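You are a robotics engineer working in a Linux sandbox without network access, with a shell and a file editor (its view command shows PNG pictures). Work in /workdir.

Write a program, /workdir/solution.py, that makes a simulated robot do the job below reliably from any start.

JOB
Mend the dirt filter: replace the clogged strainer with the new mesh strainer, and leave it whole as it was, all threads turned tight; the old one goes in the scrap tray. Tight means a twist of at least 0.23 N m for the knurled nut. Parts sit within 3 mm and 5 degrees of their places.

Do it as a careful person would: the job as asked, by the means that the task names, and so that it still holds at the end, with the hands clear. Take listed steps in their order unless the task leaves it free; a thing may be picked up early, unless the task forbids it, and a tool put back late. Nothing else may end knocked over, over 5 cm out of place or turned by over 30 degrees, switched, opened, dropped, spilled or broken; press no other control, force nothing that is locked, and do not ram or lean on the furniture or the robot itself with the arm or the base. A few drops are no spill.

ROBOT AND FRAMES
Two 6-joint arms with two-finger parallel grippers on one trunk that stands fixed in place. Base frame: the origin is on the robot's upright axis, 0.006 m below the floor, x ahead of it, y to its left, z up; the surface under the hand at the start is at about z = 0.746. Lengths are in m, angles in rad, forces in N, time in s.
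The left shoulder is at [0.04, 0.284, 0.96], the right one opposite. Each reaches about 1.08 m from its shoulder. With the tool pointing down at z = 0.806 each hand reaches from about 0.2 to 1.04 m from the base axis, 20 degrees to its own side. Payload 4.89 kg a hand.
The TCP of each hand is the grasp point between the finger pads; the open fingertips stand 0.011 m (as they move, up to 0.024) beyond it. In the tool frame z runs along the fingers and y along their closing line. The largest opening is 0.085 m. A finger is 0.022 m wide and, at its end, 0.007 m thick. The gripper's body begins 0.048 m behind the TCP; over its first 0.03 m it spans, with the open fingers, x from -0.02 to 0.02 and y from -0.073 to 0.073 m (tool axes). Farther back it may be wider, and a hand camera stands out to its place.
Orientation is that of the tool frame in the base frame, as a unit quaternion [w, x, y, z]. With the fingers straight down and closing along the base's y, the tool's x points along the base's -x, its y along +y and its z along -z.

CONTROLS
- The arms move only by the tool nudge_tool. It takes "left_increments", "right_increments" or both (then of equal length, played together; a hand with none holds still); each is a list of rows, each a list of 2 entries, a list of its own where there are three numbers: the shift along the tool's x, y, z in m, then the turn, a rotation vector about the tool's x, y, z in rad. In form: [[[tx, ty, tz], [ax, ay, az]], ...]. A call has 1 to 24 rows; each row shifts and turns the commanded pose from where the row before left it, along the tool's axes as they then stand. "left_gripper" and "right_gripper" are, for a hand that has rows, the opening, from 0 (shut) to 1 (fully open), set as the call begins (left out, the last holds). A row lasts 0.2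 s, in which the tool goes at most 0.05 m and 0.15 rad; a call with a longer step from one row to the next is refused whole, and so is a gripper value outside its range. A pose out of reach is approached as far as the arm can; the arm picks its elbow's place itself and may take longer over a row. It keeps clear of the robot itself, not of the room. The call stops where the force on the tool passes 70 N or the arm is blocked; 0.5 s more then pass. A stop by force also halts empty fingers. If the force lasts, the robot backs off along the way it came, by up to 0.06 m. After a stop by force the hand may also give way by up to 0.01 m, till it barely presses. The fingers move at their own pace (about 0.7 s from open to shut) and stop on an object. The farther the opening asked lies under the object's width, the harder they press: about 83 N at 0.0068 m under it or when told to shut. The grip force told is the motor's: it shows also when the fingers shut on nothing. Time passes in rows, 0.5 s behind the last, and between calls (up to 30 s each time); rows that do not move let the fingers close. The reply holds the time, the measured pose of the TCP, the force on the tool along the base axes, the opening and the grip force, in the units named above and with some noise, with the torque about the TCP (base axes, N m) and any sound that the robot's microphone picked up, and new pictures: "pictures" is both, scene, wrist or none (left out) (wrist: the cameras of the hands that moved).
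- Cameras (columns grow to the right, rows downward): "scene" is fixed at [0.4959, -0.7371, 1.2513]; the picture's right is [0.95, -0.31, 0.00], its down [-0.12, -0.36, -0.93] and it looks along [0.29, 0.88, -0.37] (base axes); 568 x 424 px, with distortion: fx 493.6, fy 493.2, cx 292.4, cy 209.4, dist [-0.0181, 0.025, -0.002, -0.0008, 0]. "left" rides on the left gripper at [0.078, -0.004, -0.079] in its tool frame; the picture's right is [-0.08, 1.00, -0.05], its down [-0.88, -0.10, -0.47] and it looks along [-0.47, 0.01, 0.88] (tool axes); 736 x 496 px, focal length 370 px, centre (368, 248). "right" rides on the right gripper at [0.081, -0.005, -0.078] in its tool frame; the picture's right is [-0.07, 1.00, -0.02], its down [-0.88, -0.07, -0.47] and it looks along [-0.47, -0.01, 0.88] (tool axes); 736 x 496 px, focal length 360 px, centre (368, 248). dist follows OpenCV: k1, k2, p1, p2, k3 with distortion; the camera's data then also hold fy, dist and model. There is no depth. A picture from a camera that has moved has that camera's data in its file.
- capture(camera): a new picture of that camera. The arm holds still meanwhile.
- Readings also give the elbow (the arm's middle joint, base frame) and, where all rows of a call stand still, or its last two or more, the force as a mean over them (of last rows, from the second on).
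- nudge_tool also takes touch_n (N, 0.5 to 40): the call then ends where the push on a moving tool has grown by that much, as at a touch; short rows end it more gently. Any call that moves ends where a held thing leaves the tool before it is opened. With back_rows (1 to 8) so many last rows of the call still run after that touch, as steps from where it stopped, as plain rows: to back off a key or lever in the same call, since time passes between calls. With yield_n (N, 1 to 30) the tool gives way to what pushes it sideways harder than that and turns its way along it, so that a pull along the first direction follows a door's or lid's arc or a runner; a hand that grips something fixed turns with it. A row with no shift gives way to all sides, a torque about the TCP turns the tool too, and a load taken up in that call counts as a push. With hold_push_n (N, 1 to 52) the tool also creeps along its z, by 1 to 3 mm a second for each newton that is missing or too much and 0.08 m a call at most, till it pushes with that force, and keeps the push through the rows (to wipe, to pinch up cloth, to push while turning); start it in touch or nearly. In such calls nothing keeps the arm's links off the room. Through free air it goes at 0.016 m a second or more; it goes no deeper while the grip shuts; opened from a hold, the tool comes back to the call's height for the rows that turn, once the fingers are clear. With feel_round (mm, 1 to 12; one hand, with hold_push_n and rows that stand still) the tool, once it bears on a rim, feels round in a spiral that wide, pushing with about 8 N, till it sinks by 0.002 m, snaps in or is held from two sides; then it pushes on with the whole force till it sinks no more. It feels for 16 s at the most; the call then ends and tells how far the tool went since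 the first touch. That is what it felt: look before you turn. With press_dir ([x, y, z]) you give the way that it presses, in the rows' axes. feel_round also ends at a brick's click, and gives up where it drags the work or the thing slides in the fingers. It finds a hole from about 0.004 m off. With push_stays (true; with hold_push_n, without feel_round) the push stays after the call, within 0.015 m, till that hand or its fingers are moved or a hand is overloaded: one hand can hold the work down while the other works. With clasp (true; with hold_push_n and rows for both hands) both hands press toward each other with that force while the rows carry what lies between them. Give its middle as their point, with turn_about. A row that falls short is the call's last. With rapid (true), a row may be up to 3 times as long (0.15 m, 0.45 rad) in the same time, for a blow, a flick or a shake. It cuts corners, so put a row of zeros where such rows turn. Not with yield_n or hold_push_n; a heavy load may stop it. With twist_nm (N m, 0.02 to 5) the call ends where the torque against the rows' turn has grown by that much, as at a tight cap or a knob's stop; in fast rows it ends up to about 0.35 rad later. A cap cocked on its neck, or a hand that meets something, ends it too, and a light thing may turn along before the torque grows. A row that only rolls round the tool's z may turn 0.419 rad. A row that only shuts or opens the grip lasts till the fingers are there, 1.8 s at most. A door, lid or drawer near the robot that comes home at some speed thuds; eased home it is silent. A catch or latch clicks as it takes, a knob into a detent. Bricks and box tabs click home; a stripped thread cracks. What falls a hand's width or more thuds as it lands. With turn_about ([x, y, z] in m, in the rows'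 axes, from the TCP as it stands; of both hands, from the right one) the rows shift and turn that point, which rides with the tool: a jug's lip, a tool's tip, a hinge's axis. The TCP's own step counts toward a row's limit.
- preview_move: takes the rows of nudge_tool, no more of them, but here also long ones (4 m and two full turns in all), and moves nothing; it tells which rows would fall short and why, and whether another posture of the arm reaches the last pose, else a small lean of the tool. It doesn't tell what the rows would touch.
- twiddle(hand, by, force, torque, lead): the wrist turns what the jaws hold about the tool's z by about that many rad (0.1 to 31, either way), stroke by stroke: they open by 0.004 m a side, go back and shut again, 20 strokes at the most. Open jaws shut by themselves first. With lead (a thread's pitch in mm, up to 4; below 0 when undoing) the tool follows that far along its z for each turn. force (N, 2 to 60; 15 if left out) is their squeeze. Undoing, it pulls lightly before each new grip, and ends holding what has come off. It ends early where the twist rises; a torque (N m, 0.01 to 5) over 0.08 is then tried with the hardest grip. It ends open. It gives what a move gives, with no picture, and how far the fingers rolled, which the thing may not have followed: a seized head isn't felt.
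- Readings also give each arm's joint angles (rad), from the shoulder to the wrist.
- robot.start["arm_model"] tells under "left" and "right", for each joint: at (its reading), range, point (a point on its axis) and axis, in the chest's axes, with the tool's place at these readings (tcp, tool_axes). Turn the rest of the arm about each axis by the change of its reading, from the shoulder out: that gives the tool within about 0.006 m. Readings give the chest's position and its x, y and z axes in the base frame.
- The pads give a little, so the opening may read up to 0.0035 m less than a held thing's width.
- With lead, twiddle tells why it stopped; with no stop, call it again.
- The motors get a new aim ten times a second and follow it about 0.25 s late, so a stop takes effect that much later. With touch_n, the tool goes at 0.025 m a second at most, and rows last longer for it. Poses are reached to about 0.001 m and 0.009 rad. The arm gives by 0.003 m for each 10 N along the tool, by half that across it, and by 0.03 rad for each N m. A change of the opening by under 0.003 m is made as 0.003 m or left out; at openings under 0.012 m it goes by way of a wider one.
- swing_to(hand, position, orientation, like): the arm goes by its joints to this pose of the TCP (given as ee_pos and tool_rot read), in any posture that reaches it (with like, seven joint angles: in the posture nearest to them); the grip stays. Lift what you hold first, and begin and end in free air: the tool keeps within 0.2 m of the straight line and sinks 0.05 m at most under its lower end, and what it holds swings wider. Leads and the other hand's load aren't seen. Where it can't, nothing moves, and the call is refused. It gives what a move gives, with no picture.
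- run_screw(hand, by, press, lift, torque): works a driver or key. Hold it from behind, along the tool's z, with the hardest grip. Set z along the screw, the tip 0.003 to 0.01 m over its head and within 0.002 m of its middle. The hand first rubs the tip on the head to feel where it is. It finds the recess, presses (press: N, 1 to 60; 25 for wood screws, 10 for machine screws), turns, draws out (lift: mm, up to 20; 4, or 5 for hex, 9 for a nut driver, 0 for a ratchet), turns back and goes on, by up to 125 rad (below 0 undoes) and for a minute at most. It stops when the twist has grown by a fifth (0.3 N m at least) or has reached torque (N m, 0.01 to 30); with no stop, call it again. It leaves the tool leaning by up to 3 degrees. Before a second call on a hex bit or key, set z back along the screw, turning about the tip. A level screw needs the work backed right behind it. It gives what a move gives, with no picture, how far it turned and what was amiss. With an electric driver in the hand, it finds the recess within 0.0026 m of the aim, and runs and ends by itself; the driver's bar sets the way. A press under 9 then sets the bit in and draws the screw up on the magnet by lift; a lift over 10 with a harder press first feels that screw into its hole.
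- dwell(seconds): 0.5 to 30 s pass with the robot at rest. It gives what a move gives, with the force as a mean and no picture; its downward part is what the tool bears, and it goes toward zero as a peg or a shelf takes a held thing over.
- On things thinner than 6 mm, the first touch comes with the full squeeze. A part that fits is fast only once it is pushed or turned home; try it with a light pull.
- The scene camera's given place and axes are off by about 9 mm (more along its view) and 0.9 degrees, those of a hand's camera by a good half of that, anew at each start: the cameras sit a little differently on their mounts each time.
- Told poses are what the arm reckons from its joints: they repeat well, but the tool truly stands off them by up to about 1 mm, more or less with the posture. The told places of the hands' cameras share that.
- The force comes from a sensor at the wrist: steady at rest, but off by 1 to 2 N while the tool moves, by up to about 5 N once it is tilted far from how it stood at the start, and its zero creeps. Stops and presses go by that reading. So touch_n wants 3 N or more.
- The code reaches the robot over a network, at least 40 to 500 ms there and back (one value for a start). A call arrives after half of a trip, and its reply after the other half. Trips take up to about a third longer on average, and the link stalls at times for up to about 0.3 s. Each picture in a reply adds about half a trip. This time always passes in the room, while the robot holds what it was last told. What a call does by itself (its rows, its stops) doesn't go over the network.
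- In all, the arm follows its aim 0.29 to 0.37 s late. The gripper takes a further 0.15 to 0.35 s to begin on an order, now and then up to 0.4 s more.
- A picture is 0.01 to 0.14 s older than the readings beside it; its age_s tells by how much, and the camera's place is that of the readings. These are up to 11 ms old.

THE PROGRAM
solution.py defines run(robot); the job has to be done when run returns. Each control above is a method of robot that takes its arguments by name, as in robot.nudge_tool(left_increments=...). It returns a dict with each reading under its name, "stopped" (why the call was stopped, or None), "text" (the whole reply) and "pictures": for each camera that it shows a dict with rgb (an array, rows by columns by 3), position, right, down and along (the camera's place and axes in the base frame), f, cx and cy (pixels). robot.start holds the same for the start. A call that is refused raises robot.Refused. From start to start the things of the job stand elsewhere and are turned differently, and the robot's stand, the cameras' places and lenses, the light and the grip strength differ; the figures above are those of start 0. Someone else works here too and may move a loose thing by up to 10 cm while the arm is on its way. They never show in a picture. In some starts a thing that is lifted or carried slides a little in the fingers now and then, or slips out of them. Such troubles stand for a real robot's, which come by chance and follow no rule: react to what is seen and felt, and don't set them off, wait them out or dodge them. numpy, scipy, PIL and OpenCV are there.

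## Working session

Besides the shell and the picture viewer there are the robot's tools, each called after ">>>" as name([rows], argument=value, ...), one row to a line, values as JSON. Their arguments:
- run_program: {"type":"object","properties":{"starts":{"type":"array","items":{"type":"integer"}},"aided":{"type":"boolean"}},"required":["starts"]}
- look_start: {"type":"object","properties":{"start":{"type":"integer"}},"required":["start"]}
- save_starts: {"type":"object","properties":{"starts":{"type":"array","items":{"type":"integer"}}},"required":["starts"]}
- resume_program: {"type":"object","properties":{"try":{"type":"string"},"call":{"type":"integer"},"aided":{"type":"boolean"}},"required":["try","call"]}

Start 0 reads:
time: 0.0
left_ee_pos: [0.5171, 0.2151, 1.1243]
left_tool_rot: [-0.002, -0.003, 1.0, -0.003]
left_force: [0.2, 0.0, 0.0]
left_torque: [0.0, 0.03, 0.0]
left_finger_gap: 0.0853
left_grip_force: 0.0
left_joint angles: [0.147, -0.021, 0.0, 1.637, 1.614, 1.564, 0.152]
left_elbow: [0.0499, 0.414, 1.3849]
right_ee_pos: [0.6102, -0.2812, 1.1527]
right_tool_rot: [0.001, 0.001, 1.0, 0.001]
right_force: [0.0, 0.1, 0.1]
right_torque: [-0.02, 0.0, 0.0]
right_finger_gap: 0.0853
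right_grip_force: 0.0
right_joint angles: [0.009, 0.14, 0.0, 1.396, 1.538, 1.569, 0.009]
right_elbow: [0.119, -0.413, 1.3811]
chest position: [0.0001, -0.0, 0.9602]
chest axes: [[1.0, -0.0003, 0.0], [0.0003, 1.0, 0.0], [0.0, 0.0, 1.0]]
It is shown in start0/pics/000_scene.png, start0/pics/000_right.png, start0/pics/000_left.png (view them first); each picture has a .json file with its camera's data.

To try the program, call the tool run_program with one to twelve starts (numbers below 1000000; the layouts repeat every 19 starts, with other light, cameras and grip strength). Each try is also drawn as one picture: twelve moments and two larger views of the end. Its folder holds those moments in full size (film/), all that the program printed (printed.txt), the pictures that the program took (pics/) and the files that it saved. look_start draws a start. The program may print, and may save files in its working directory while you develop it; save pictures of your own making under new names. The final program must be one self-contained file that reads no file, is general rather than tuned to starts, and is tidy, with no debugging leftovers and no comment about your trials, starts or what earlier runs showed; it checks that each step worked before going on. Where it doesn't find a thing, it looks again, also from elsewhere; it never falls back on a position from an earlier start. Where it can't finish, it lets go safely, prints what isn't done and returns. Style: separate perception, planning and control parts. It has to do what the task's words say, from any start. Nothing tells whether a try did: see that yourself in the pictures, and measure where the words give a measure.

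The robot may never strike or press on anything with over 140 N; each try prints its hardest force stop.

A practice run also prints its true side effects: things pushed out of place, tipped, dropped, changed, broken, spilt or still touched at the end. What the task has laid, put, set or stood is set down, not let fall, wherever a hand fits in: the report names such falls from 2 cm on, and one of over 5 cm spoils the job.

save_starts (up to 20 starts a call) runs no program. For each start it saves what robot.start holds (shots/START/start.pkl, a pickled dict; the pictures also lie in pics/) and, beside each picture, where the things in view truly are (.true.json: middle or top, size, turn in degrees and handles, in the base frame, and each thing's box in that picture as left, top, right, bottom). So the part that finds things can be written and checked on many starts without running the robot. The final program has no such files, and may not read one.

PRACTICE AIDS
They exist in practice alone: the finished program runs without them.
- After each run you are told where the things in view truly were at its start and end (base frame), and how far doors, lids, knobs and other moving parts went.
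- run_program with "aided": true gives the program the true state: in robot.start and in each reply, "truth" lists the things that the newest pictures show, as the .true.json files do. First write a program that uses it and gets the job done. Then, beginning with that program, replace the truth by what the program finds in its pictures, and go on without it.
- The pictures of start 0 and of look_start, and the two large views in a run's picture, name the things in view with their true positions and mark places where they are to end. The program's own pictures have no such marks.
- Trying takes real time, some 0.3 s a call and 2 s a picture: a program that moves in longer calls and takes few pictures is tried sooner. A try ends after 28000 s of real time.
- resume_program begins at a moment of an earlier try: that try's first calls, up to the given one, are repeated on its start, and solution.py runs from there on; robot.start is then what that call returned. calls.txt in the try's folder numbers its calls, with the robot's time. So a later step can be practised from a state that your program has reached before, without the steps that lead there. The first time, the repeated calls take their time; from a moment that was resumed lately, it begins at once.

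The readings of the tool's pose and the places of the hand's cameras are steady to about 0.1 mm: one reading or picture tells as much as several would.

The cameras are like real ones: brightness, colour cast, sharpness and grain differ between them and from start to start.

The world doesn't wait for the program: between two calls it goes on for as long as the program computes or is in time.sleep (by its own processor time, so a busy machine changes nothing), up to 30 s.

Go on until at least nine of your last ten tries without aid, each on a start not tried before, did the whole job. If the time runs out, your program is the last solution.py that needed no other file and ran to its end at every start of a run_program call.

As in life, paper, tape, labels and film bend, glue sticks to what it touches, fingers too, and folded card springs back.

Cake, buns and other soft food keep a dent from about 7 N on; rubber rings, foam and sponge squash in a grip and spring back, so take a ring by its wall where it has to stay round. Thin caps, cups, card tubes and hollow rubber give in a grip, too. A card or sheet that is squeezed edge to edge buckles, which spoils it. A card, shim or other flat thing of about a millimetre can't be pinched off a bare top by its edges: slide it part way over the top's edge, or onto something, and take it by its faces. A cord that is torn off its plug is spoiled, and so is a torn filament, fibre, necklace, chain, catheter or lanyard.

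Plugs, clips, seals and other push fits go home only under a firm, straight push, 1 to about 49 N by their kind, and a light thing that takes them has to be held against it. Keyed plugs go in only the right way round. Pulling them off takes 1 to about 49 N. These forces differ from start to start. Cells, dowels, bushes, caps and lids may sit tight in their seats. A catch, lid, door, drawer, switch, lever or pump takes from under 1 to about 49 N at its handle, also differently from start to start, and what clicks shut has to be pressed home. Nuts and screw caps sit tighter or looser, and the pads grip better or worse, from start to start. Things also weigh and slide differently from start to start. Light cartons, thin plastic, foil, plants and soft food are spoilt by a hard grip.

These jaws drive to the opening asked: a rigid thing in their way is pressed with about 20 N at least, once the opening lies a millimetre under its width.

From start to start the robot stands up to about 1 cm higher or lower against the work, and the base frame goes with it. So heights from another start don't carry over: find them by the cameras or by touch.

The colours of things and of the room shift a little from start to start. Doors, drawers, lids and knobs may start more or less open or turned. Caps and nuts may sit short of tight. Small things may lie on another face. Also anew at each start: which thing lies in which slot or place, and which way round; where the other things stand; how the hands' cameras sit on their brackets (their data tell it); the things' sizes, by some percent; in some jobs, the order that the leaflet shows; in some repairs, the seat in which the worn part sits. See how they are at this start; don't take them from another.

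```bash
cd /workdir; ls -laR . | head -50; cat start0/pics/*.json; nproc; python3 -V
```

```text
.:
total 16
drwxr-xr-x  4 agent agent 4096 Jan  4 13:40 .
drwxr-xr-x 22 root  root  4096 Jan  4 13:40 ..
drwxr-xr-x  2 agent agent 4096 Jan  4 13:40 pics
drwxr-xr-x  3 agent agent 4096 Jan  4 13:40 start0

./pics:
total 8
drwxr-xr-x 2 agent agent 4096 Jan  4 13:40 .
drwxr-xr-x 4 agent agent 4096 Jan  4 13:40 ..

./start0:
total 12
drwxr-xr-x 3 agent agent 4096 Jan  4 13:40 .
drwxr-xr-x 4 agent agent 4096 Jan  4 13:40 ..
drwxr-xr-x 2 agent agent 4096 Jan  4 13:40 pics

./start0/pics:
total 1276
drwxr-xr-x 2 agent agent   4096 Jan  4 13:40 .
drwxr-xr-x 3 agent agent   4096 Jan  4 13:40 ..
-rw-r--r-- 1 agent agent    197 Jan  1  1970 000_left.json
-rw-r--r-- 1 agent agent 506206 Jan  1  1970 000_left.png
-rw-r--r-- 1 agent agent    200 Jan  1  1970 000_right.json
-rw-r--r-- 1 agent agent 380578 Jan  1  1970 000_right.png
-rw-r--r-- 1 agent agent    277 Jan  1  1970 000_scene.json
-rw-r--r-- 1 agent agent 396149 Jan  1  1970 000_scene.png
{"position": [0.4386, 0.2114, 1.2031], "right": [0.0759, 0.996, 0.0463], "down": [0.8779, -0.0888, 0.4705], "along": [0.4727, 0.0049, -0.8812], "f": 370.0, "cx": 368.0, "cy": 248.0, "age_s": 0.044}{"position": [0.5291, -0.2862, 1.2308], "right": [0.0705, 0.9972, 0.0248], "down": [0.8806, -0.0739, 0.4679], "along": [0.4684, -0.0112, -0.8834], "f": 360.0, "cx": 368.0, "cy": 248.0, "age_s": 0.045}{"position": [0.4959, -0.7371, 1.2513], "right": [0.9509, -0.3095, 0.0], "down": [-0.1159, -0.3563, -0.9272], "along": [0.2869, 0.8816, -0.3746], "f": 493.6, "cx": 292.4, "cy": 209.4, "fy": 493.2, "dist": [-0.0181, 0.025, -0.002, -0.0008, 0], "model": "radial", "age_s": 0.045}2
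Python 3.13.15
```

View /workdir/start0/pics/000_scene.png

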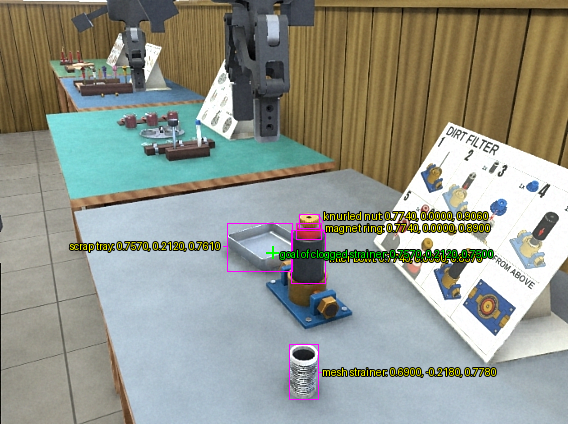

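View /workdir/start0/pics/000_right.png

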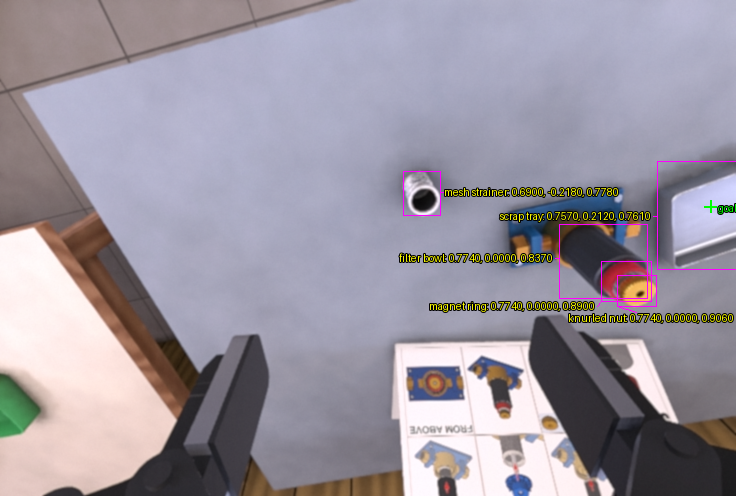

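View /workdir/start0/pics/000_left.png

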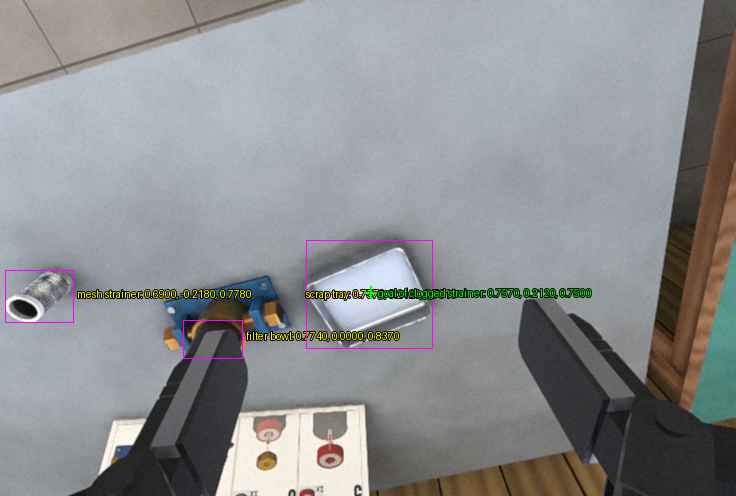

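>>> save_starts(starts=[0,1,2,3,4,5,6,7,8,9,10,11,12,13,14,15,16,17,18,19])

```text
shots/0: start.pkl, pics/000_scene.true.json, pics/000_right.true.json, pics/000_left.true.json
shots/1: start.pkl, pics/000_scene.true.json, pics/000_right.true.json, pics/000_left.true.json
shots/2: start.pkl, pics/000_scene.true.json, pics/000_right.true.json, pics/000_left.true.json
shots/3: start.pkl, pics/000_scene.true.json, pics/000_right.true.json, pics/000_left.true.json
shots/4: start.pkl, pics/000_scene.true.json, pics/000_right.true.json, pics/000_left.true.json
shots/5: start.pkl, pics/000_scene.true.json, pics/000_right.true.json, pics/000_left.true.json
shots/6: start.pkl, pics/000_scene.true.json, pics/000_right.true.json, pics/000_left.true.json
shots/7: start.pkl, pics/000_scene.true.json, pics/000_right.true.json, pics/000_left.true.json
shots/8: start.pkl, pics/000_scene.true.json, pics/000_right.true.json, pics/000_left.true.json
shots/9: start.pkl, pics/000_scene.true.json, pics/000_right.true.json, pics/000_left.true.json
shots/10: start.pkl, pics/000_scene.true.json, pics/000_right.true.json, pics/000_left.true.json
shots/11: start.pkl, pics/000_scene.true.json, pics/000_right.true.json, pics/000_left.true.json
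shots/12: start.pkl, pics/000_scene.true.json, pics/000_right.true.json, pics/000_left.true.json
shots/13: start.pkl, pics/000_scene.true.json, pics/000_right.true.json, pics/000_left.true.json
shots/14: start.pkl, pics/000_scene.true.json, pics/000_right.true.json, pics/000_left.true.json
shots/15: start.pkl, pics/000_scene.true.json, pics/000_right.true.json, pics/000_left.true.json
shots/16: start.pkl, pics/000_scene.true.json, pics/000_right.true.json, pics/000_left.true.json
shots/17: start.pkl, pics/000_scene.true.json, pics/000_right.true.json, pics/000_left.true.json
shots/18: start.pkl, pics/000_scene.true.json, pics/000_right.true.json, pics/000_left.true.json
shots/19: start.pkl, pics/000_scene.true.json, pics/000_right.true.json, pics/000_left.true.json
```

```bash
cd /workdir; ls -R shots | head -30; for f in shots/0/pics/*.true.json shots/0/*.true.json; do echo $f; cat $f; echo; done
```

```text
shots:
0
1
10
11
12
13
14
15
16
17
18
19
2
3
4
5
6
7
8
9

shots/0:
pics
start.pkl

shots/0/pics:
000_left.json
000_left.png
000_left.true.json
shots/0/pics/000_left.true.json
{"time_s": 0.0, "things": [{"name": "mesh strainer", "centre": [0.69, -0.218, 0.778], "size": [0.038, 0.038, 0.064], "yaw": 155.0, "tilt": 0, "foot_top_z": [0.746, 0.81], "box": [5, 270, 73, 322]}, {"name": "filter bowl", "centre": [0.774, 0.0, 0.837], "size": [0.06, 0.06, 0.09], "yaw": -81.0, "tilt": 0, "foot_top_z": [0.793, 0.882], "box": [183, 320, 242, 358]}, {"name": "magnet ring", "centre": [0.774, 0.0, 0.89], "size": [0.045, 0.045, 0.015], "yaw": -81.0, "tilt": 0, "foot_top_z": [0.882, 0.897]}, {"name": "knurled nut", "centre": [0.774, 0.0, 0.906], "size": [0.034, 0.034, 0.017], "yaw": -81.0, "tilt": 0, "foot_top_z": [0.897, 0.914]}, {"name": "scrap tray", "top": [0.757, 0.212, 0.75],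 "size": [0.137, 0.118], "yaw": -71.0}, {"name": "scrap tray", "centre": [0.757, 0.212, 0.761], "size": [0.147, 0.129, 0.031], "yaw": -71.0, "tilt": 0, "foot_top_z": [0.746, 0.777], "box": [306, 240, 432, 348]}]}
shots/0/pics/000_right.true.json
{"time_s": 0.0, "things": [{"name": "mesh strainer", "centre": [0.69, -0.218, 0.778], "size": [0.038, 0.038, 0.064], "yaw": 155.0, "tilt": 0, "foot_top_z": [0.746, 0.81], "box": [403, 171, 440, 215]}, {"name": "filter bowl", "centre": [0.774, 0.0, 0.837], "size": [0.06, 0.06, 0.09], "yaw": -81.0, "tilt": 0, "foot_top_z": [0.793, 0.882], "box": [559, 224, 647, 298]}, {"name": "magnet ring", "centre": [0.774, 0.0, 0.89], "size": [0.045, 0.045, 0.015], "yaw": -81.0, "tilt": 0, "foot_top_z": [0.882, 0.897], "box": [601, 261, 651, 301]}, {"name": "knurled nut", "centre": [0.774, 0.0, 0.906], "size": [0.034, 0.034, 0.017], "yaw": -81.0, "tilt": 0, "foot_top_z": [0.897, 0.914], "box": [617, 275, 656, 306]}, {"name": "scrap tray", "top": [0.757, 0.212, 0.75], "size": [0.137, 0.118], "yaw": -71.0}, {"name": "scrap tray", "centre": [0.757, 0.212, 0.761], "size": [0.147, 0.129, 0.031], "yaw": -71.0, "tilt": 0, "foot_top_z": [0.746, 0.777], "box": [657, 161, 736, 269]}]}
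shots/0/pics/000_scene.true.json
{"time_s": 0.0, "things": [{"name": "mesh strainer", "centre": [0.69, -0.218, 0.778], "size": [0.038, 0.038, 0.064], "yaw": 155.0, "tilt": 0, "foot_top_z": [0.746, 0.81], "box": [289, 344, 318, 399]}, {"name": "filter bowl", "centre": [0.774, 0.0, 0.837], "size": [0.06, 0.06, 0.09], "yaw": -81.0, "tilt": 0, "foot_top_z": [0.793, 0.882], "box": [291, 230, 325, 283]}, {"name": "magnet ring", "centre": [0.774, 0.0, 0.89], "size": [0.045, 0.045, 0.015], "yaw": -81.0, "tilt": 0, "foot_top_z": [0.882, 0.897], "box": [296, 223, 321, 239]}, {"name": "knurled nut", "centre": [0.774, 0.0, 0.906], "size": [0.034, 0.034, 0.017], "yaw": -81.0, "tilt": 0, "foot_top_z": [0.897, 0.914], "box": [299, 214, 319, 228]}, {"name": "scrap tray", "top": [0.757, 0.212, 0.75], "size": [0.137, 0.118], "yaw": -71.0}, {"name": "scrap tray", "centre": [0.757, 0.212, 0.761], "size": [0.147, 0.129, 0.031], "yaw": -71.0, "tilt": 0, "foot_top_z": [0.746, 0.777], "box": [227, 223, 292, 271]}]}
shots/0/*.true.json

cat: 'shots/0/*.true.json': No such file or directory
```

```bash
cd /workdir; cat > summ.py <<'E'
import json,pickle,numpy as np,sys
from PIL import Image
for s in range(20):
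    T={}
    for c in ('scene','left','right'):
        for t in json.load(open(f'shots/{s}/pics/000_{c}.true.json'))['things']:
            if 'centre' in t: T[t['name']]=t
    st=pickle.load(open(f'shots/{s}/start.pkl','rb'))
    print(s, st['left_ee_pos'], st['right_ee_pos'], st['pictures']['scene']['position'])
    for n,t in T.items(): print('   ',n,t['centre'],t['size'],t['yaw'],t['tilt'],t['foot_top_z'])
print(st.keys()); print(st['arm_model']); print(st['text'])
for c in ('scene','left','right'):
  for k in range(2):
    ims=[Image.fromarray(pickle.load(open(f'shots/{s}/start.pkl','rb'))['pictures'][c]['rgb']) for s in range(k*9+1,k*9+10)]
    w,h=max(i.size[0] for i in ims),max(i.size[1] for i in ims)
    M=Image.new('RGB',(3*w,3*h))
    for i,im in enumerate(ims): M.paste(im,((i%3)*w,(i//3)*h))
    M.save(f'pics/m_{c}{k}.png')
E
python3 summ.py
```

```text
0 [0.5171, 0.2151, 1.1243] [0.6102, -0.2812, 1.1527] [ 0.4959 -0.7371  1.2513]
    mesh strainer [0.69, -0.218, 0.778] [0.038, 0.038, 0.064] 155.0 0 [0.746, 0.81]
    filter bowl [0.774, 0.0, 0.837] [0.06, 0.06, 0.09] -81.0 0 [0.793, 0.882]
    magnet ring [0.774, 0.0, 0.89] [0.045, 0.045, 0.015] -81.0 0 [0.882, 0.897]
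    knurled nut [0.774, 0.0, 0.906] [0.034, 0.034, 0.017] -81.0 0 [0.897, 0.914]
    scrap tray [0.757, 0.212, 0.761] [0.147, 0.129, 0.031] -71.0 0 [0.746, 0.777]
1 [0.5133, 0.2246, 1.1134] [0.5274, -0.1895, 1.0987] [0.1421 1.0207 1.4116]
    mesh strainer [0.626, -0.214, 0.77] [0.036, 0.036, 0.06] -94.0 0 [0.739, 0.8]
    filter bowl [0.794, -0.01, 0.826] [0.056, 0.056, 0.085] -96.0 0 [0.784, 0.868]
    magnet ring [0.794, -0.01, 0.875] [0.042, 0.042, 0.014] -96.0 0 [0.868, 0.883]
    knurled nut [0.794, -0.01, 0.891] [0.032, 0.032, 0.016] -96.0 0 [0.883, 0.899]
2 [0.5245, 0.1981, 1.129] [0.5068, -0.2393, 1.1954] [-0.1532 -0.9551  1.2206]
    mesh strainer [0.515, -0.237, 0.782] [0.038, 0.038, 0.064] -13.0 0 [0.75, 0.813]
    filter bowl [0.633, -0.093, 0.841] [0.059, 0.059, 0.089] -95.0 0 [0.796, 0.886]
    magnet ring [0.633, -0.093, 0.893] [0.045, 0.045, 0.015] -95.0 0 [0.886, 0.9]
    knurled nut [0.633, -0.093, 0.909] [0.034, 0.034, 0.017] -95.0 0 [0.9, 0.917]
    scrap tray [0.628, 0.135, 0.766] [0.14, 0.114, 0.032] -92.0 0 [0.75, 0.782]
3 [0.5359, 0.165, 1.1682] [0.4976, -0.2575, 1.0763] [-0.1208  0.8868  1.3141]
    mesh strainer [0.503, -0.126, 0.764] [0.034, 0.034, 0.057] -178.0 0 [0.735, 0.793]
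    filter bowl [0.661, -0.082, 0.817] [0.054, 0.054, 0.08] -94.0 0 [0.777, 0.858]
    magnet ring [0.661, -0.082, 0.864] [0.04, 0.04, 0.013] -94.0 0 [0.858, 0.871]
    knurled nut [0.661, -0.082, 0.88] [0.031, 0.031, 0.015] -98.0 0 [0.872, 0.887]
4 [0.5047, 0.2438, 1.1521] [0.5016, -0.2505, 1.1387] [ 0.1382 -0.5292  1.2664]
    mesh strainer [0.852, -0.033, 0.765] [0.036, 0.036, 0.059] 121.0 0 [0.735, 0.795]
    filter bowl [0.68, -0.053, 0.82] [0.055, 0.055, 0.083] -98.0 0 [0.779, 0.862]
    magnet ring [0.68, -0.053, 0.869] [0.042, 0.042, 0.014] -98.0 0 [0.862, 0.876]
    knurled nut [0.68, -0.053, 0.884] [0.032, 0.032, 0.016] 82.0 0 [0.876, 0.892]
5 [0.546, 0.1275, 1.1468] [0.4773, -0.2947, 1.1473] [ 0.2916 -0.7879  1.2139]
    mesh strainer [0.616, -0.297, 0.773] [0.037, 0.037, 0.061] -167.0 0 [0.743, 0.804]
    filter bowl [0.637, -0.156, 0.831] [0.057, 0.057, 0.086] -96.0 0 [0.788, 0.874]
    magnet ring [0.637, -0.156, 0.881] [0.043, 0.043, 0.014] -96.0 0 [0.874, 0.888]
    knurled nut [0.637, -0.156, 0.898] [0.033, 0.033, 0.016] 5.0 0 [0.889, 0.906]
    scrap tray [0.638, 0.074, 0.757] [0.139, 0.118, 0.029] -98.0 0 [0.743, 0.772]
6 [0.6286, 0.1507, 1.0804] [0.6544, -0.4488, 1.0982] [0.2151 0.513  1.2509]
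    mesh strainer [0.599, -0.275, 0.765] [0.033, 0.033, 0.056] -84.0 0 [0.738, 0.793]
    filter bowl [0.671, -0.141, 0.818] [0.052, 0.052, 0.078] -98.0 0 [0.779, 0.857]
    magnet ring [0.671, -0.141, 0.863] [0.039, 0.039, 0.013] -98.0 0 [0.857, 0.87]
    knurled nut [0.671, -0.141, 0.877] [0.03, 0.03, 0.015] -98.0 0 [0.87, 0.884]
    scrap tray [0.717, 0.066, 0.753] [0.153, 0.128, 0.03] -79.0 0 [0.738, 0.768]
7 [0.5381, 0.1577, 1.1666] [0.4807, -0.2888, 1.1667] [ 0.0588 -1.0273  1.2272]
    mesh strainer [0.775, -0.184, 0.776] [0.037, 0.037, 0.062] -116.0 0 [0.745, 0.806]
    filter bowl [0.694, -0.087, 0.833] [0.058, 0.058, 0.086] -100.0 0 [0.79, 0.876]
    magnet ring [0.694, -0.087, 0.883] [0.043, 0.043, 0.014] -100.0 0 [0.876, 0.891]
    knurled nut [0.694, -0.087, 0.899] [0.033, 0.033, 0.016] -100.0 0 [0.891, 0.907]
8 [0.6034, 0.3324, 1.0908] [0.5436, -0.1358, 1.0904] [ 0.2606 -0.6815  1.2689]
    mesh strainer [0.739, -0.006, 0.777] [0.034, 0.034, 0.056] -53.0 0 [0.749, 0.805]
    filter bowl [0.62, 0.044, 0.829] [0.052, 0.052, 0.078] -85.0 0 [0.79, 0.868]
    magnet ring [0.62, 0.044, 0.875] [0.039, 0.039, 0.013] -85.0 0 [0.868, 0.881]
    knurled nut [0.62, 0.044, 0.89] [0.03, 0.03, 0.015] -80.0 0 [0.883, 0.897]
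    scrap tray [0.58, 0.264, 0.763] [0.14, 0.117, 0.029] -88.0 0 [0.749, 0.778]
9 [0.4719, 0.0479, 1.1049] [0.5271, -0.3321, 1.1165] [-0.1813 -1.1374  1.1855]
    mesh strainer [0.447, -0.184, 0.763] [0.037, 0.037, 0.062] 33.0 0 [0.732, 0.794]
    filter bowl [0.576, -0.18, 0.821] [0.058, 0.058, 0.087] -94.0 0 [0.777, 0.865]
    magnet ring [0.576, -0.18, 0.872] [0.044, 0.044, 0.015] -94.0 0 [0.865, 0.879]
    knurled nut [0.576, -0.18, 0.888] [0.033, 0.033, 0.017] 49.0 0 [0.88, 0.896]
    scrap tray [0.575, 0.066, 0.746] [0.14, 0.122, 0.029] -92.0 0 [0.732, 0.76]
10 [0.6342, 0.3702, 1.1182] [0.5111, -0.2299, 1.1749] [0.05   0.693  1.2172]
    mesh strainer [0.736, 0.036, 0.767] [0.038, 0.038, 0.064] 104.0 0 [0.735, 0.799]
    filter bowl [0.636, -0.005, 0.826] [0.059, 0.059, 0.089] -87.0 0 [0.782, 0.871]
    magnet ring [0.636, -0.005, 0.878] [0.045, 0.045, 0.015] -87.0 0 [0.871, 0.886]
    knurled nut [0.636, -0.005, 0.895] [0.034, 0.034, 0.017] 132.0 0 [0.886, 0.903]
    scrap tray [0.597, 0.233, 0.75] [0.16, 0.111, 0.031] -75.0 0 [0.735, 0.766]
11 [0.5117, 0.2287, 1.1452] [0.4816, -0.2866, 1.1565] [ 0.2212 -0.7261  1.2022]
    mesh strainer [0.871, -0.183, 0.765] [0.036, 0.036, 0.06] 109.0 0 [0.734, 0.795]
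    filter bowl [0.853, -0.085, 0.821] [0.056, 0.056, 0.084] -81.0 0 [0.779, 0.863]
    magnet ring [0.853, -0.085, 0.87] [0.042, 0.042, 0.014] -81.0 0 [0.863, 0.877]
    knurled nut [0.853, -0.085, 0.885] [0.032, 0.032, 0.016] -81.0 0 [0.877, 0.893]
12 [0.5289, 0.1862, 1.1478] [0.4914, -0.269, 1.1635] [ 0.1854 -0.6666  1.2296]
    mesh strainer [0.605, -0.018, 0.77] [0.035, 0.035, 0.059] 11.0 0 [0.741, 0.8]
    filter bowl [0.539, -0.054, 0.825] [0.055, 0.055, 0.082] -92.0 0 [0.784, 0.866]
    magnet ring [0.539, -0.054, 0.873] [0.041, 0.041, 0.014] -92.0 0 [0.866, 0.88]
    knurled nut [0.539, -0.054, 0.889] [0.031, 0.031, 0.016] -31.0 0 [0.882, 0.897]
    scrap tray [0.533, 0.192, 0.755] [0.15, 0.126, 0.028] -84.0 0 [0.741, 0.769]
13 [0.5369, 0.1613, 1.1578] [0.6678, -0.3601, 1.0927] [ 0.4284 -0.8245  1.1342]
    mesh strainer [0.764, -0.142, 0.772] [0.035, 0.035, 0.059] 107.0 0 [0.743, 0.801]
    filter bowl [0.703, -0.085, 0.827] [0.055, 0.055, 0.082] -100.0 0 [0.786, 0.868]
    magnet ring [0.703, -0.085, 0.875] [0.041, 0.041, 0.014] -100.0 0 [0.868, 0.881]
    knurled nut [0.703, -0.085, 0.89] [0.031, 0.031, 0.016] -77.0 0 [0.883, 0.898]
    leaflet [0.976, -0.192, 0.867] [0.393, 0.18, 0.248] -84.0 0 [0.743, 0.991]
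14 [0.5427, 0.1397, 1.1651] [0.5416, -0.2549, 1.0733] [ 0.417  -0.7964  1.1315]
    mesh strainer [0.863, -0.138, 0.763] [0.034, 0.034, 0.056] -125.0 0 [0.735, 0.792]
    filter bowl [0.728, -0.09, 0.816] [0.053, 0.053, 0.079] -97.0 0 [0.777, 0.855]
    magnet ring [0.728, -0.09, 0.862] [0.039, 0.039, 0.013] -97.0 0 [0.855, 0.868]
    knurled nut [0.728, -0.09, 0.877] [0.03, 0.03, 0.015] -82.0 0 [0.87, 0.885]
15 [0.532, 0.1756, 1.1762] [0.516, -0.3677, 1.1453] [ 0.0777 -0.5897  1.1331]
    mesh strainer [0.818, -0.099, 0.776] [0.037, 0.037, 0.062] 114.0 0 [0.745, 0.807]
    filter bowl [0.688, -0.131, 0.834] [0.058, 0.058, 0.087] -82.0 0 [0.791, 0.878]
    magnet ring [0.688, -0.131, 0.885] [0.044, 0.044, 0.015] -82.0 0 [0.878, 0.892]
    knurled nut [0.688, -0.131, 0.901] [0.033, 0.033, 0.017] -82.0 0 [0.892, 0.909]
    scrap tray [0.644, 0.074, 0.76] [0.152, 0.129, 0.03] -70.0 0 [0.745, 0.775]
16 [0.6531, 0.3356, 1.0945] [0.5345, -0.1685, 1.1451] [0.2145 0.7462 1.3131]
    mesh strainer [0.546, -0.2, 0.777] [0.036, 0.036, 0.06] -53.0 0 [0.747, 0.807]
    filter bowl [0.66, 0.037, 0.833] [0.056, 0.056, 0.083] -77.0 0 [0.791, 0.874]
    magnet ring [0.66, 0.037, 0.881] [0.042, 0.042, 0.014] -77.0 0 [0.874, 0.888]
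    knurled nut [0.66, 0.037, 0.896] [0.032, 0.032, 0.016] -77.0 0 [0.888, 0.904]
    scrap tray [0.602, 0.277, 0.763] [0.142, 0.116, 0.032] -71.0 0 [0.747, 0.779]
    leaflet [0.89, 0.166, 0.871] [0.392, 0.18, 0.248] -87.0 0 [0.747, 0.995]
17 [0.5404, 0.1494, 1.1692] [0.506, -0.2418, 1.1782] [ 0.3811 -0.7886  1.1815]
    mesh strainer [0.535, -0.091, 0.77] [0.036, 0.036, 0.06] 75.0 0 [0.74, 0.8]
    filter bowl [0.665, -0.118, 0.827] [0.056, 0.056, 0.084] -96.0 0 [0.784, 0.869]
    magnet ring [0.665, -0.118, 0.876] [0.042, 0.042, 0.014] -96.0 0 [0.869, 0.883]
    knurled nut [0.665, -0.118, 0.891] [0.032, 0.032, 0.016] -96.0 0 [0.883, 0.899]
18 [0.5206, 0.2066, 1.1034] [0.5026, -0.2476, 1.1812] [ 0.1815 -0.5559  1.2558]
    mesh strainer [0.9, -0.186, 0.774] [0.038, 0.038, 0.063] 71.0 0 [0.743, 0.805]
    filter bowl [0.842, -0.059, 0.833] [0.059, 0.059, 0.088] -100.0 0 [0.789, 0.876]
    magnet ring [0.842, -0.059, 0.884] [0.044, 0.044, 0.015] -100.0 0 [0.876, 0.891]
    knurled nut [0.842, -0.059, 0.9] [0.033, 0.033, 0.017] 151.0 0 [0.892, 0.909]
19 [0.5079, 0.2367, 1.1979] [0.504, -0.2455, 1.1204] [-0.0678 -0.8332  1.2296]
    mesh strainer [0.69, -0.218, 0.778] [0.038, 0.038, 0.064] 155.0 0 [0.746, 0.81]
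    filter bowl [0.774, 0.0, 0.837] [0.06, 0.06, 0.09] -81.0 0 [0.793, 0.882]
    magnet ring [0.774, 0.0, 0.89] [0.045, 0.045, 0.015] -81.0 0 [0.882, 0.897]
    knurled nut [0.774, 0.0, 0.906] [0.034, 0.034, 0.017] -81.0 0 [0.897, 0.914]
dict_keys(['stopped', 'text', 'time', 'left_ee_pos', 'left_tool_rot', 'left_force', 'left_torque', 'left_finger_gap', 'left_grip_force', 'left_joint angles', 'left_elbow', 'right_ee_pos', 'right_tool_rot', 'right_force', 'right_torque', 'right_finger_gap', 'right_grip_force', 'right_joint angles', 'right_elbow', 'chest position', 'chest axes', 'pictures', 'arm_model'])
{'left': {'at': [0.10804, -0.05445, 0.00017, 1.48283, 1.42803, 1.57132, 0.10734], 'range': [[-2.96706, 2.96706], [-1.65806, 1.95477], [0.0, 0.0], [0.03491, 2.86234], [-1.15192, 4.76475], [-2.96706, 2.96706], [-3.05433, 3.05433]], 'point': [[0.06, 0.42, 0.0], [0.0451, 0.2828, 0.0], [0.0451, 0.2828, 0.0], [0.0362, 0.4155, 0.4244], [0.422, 0.3737, 0.48], [0.4083, 0.2475, 0.48], [0.5077, 0.2367, 0.38]], 'axis': [[0.0, 0.0, -1.0], [0.1078, 0.9942, 0.0], [0.0, 0.0, 0.0], [0.1078, 0.9942, 0.0], [-0.1078, -0.9942, 0.0], [0.9942, -0.1078, -0.0003], [0.0003, -0.0006, 1.0]], 'slides': [False, False, False, False, False, False, False], 'tcp': [0.5077, 0.2368, 0.2379], 'tool_axes': [[-1.0, 0.0006, 0.0003], [0.0006, 1.0, 0.0006], [-0.0003, 0.0006, -1.0]]}, 'right': {'at': [0.09006, -0.07889, 0.0, 1.70396, 1.6256, 1.57045, 0.09058], 'range': [[-2.96706, 2.96706], [-1.65806, 1.95477], [0.0, 0.0], [0.03491, 2.86234], [-1.15192, 4.76475], [-2.96706, 2.96706], [-3.05433, 3.05433]], 'point': [[0.06, -0.42, 0.0], [0.0476, -0.2826, 0.0], [0.0476, -0.2826, 0.0], [0.026, -0.416, 0.4237], [0.4158, -0.3809, 0.4024], [0.4044, -0.2544, 0.4024], [0.5041, -0.2454, 0.3025]], 'axis': [[0.0, 0.0, 1.0], [-0.0899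, 0.996, 0.0], [0.0, 0.0, 0.0], [-0.0899, 0.996, 0.0], [0.0899, -0.996, 0.0], [-0.996, -0.0899, -0.0006], [0.0005, 0.0004, -1.0]], 'slides': [False, False, False, False, False, False, False], 'tcp': [0.5041, -0.2453, 0.1604], 'tool_axes': [[-1.0, 0.0006, -0.0005], [0.0006, 1.0, 0.0004], [0.0005, 0.0004, -1.0]]}}
time: 0.0
left_ee_pos: [0.5079, 0.2367, 1.1979]
left_tool_rot: [0.0, 0.0, 1.0, 0.0]
left_force: [-0.3, 0.0, 0.0]
left_torque: [-0.01, -0.04, 0.0]
left_finger_gap: 0.0853
left_grip_force: 0.1
left_joint angles: [0.108, -0.054, 0.0, 1.484, 1.428, 1.571, 0.108]
left_elbow: [0.0362, 0.416, 1.3839]
right_ee_pos: [0.504, -0.2455, 1.1204]
right_tool_rot: [0.0, 0.001, 1.0, 0.0]
right_force: [0.1, 0.3, -0.1]
right_torque: [-0.04, 0.02, 0.0]
right_finger_gap: 0.0853
right_grip_force: 0.0
right_joint angles: [0.091, -0.079, 0.0, 1.703, 1.625, 1.571, 0.091]
right_elbow: [0.0259, -0.4158, 1.384]
chest position: [0.0001, -0.0, 0.96]
chest axes: [[1.0, -0.0003, 0.0], [0.0003, 1.0, 0.0], [0.0, 0.0, 1.0]]
```

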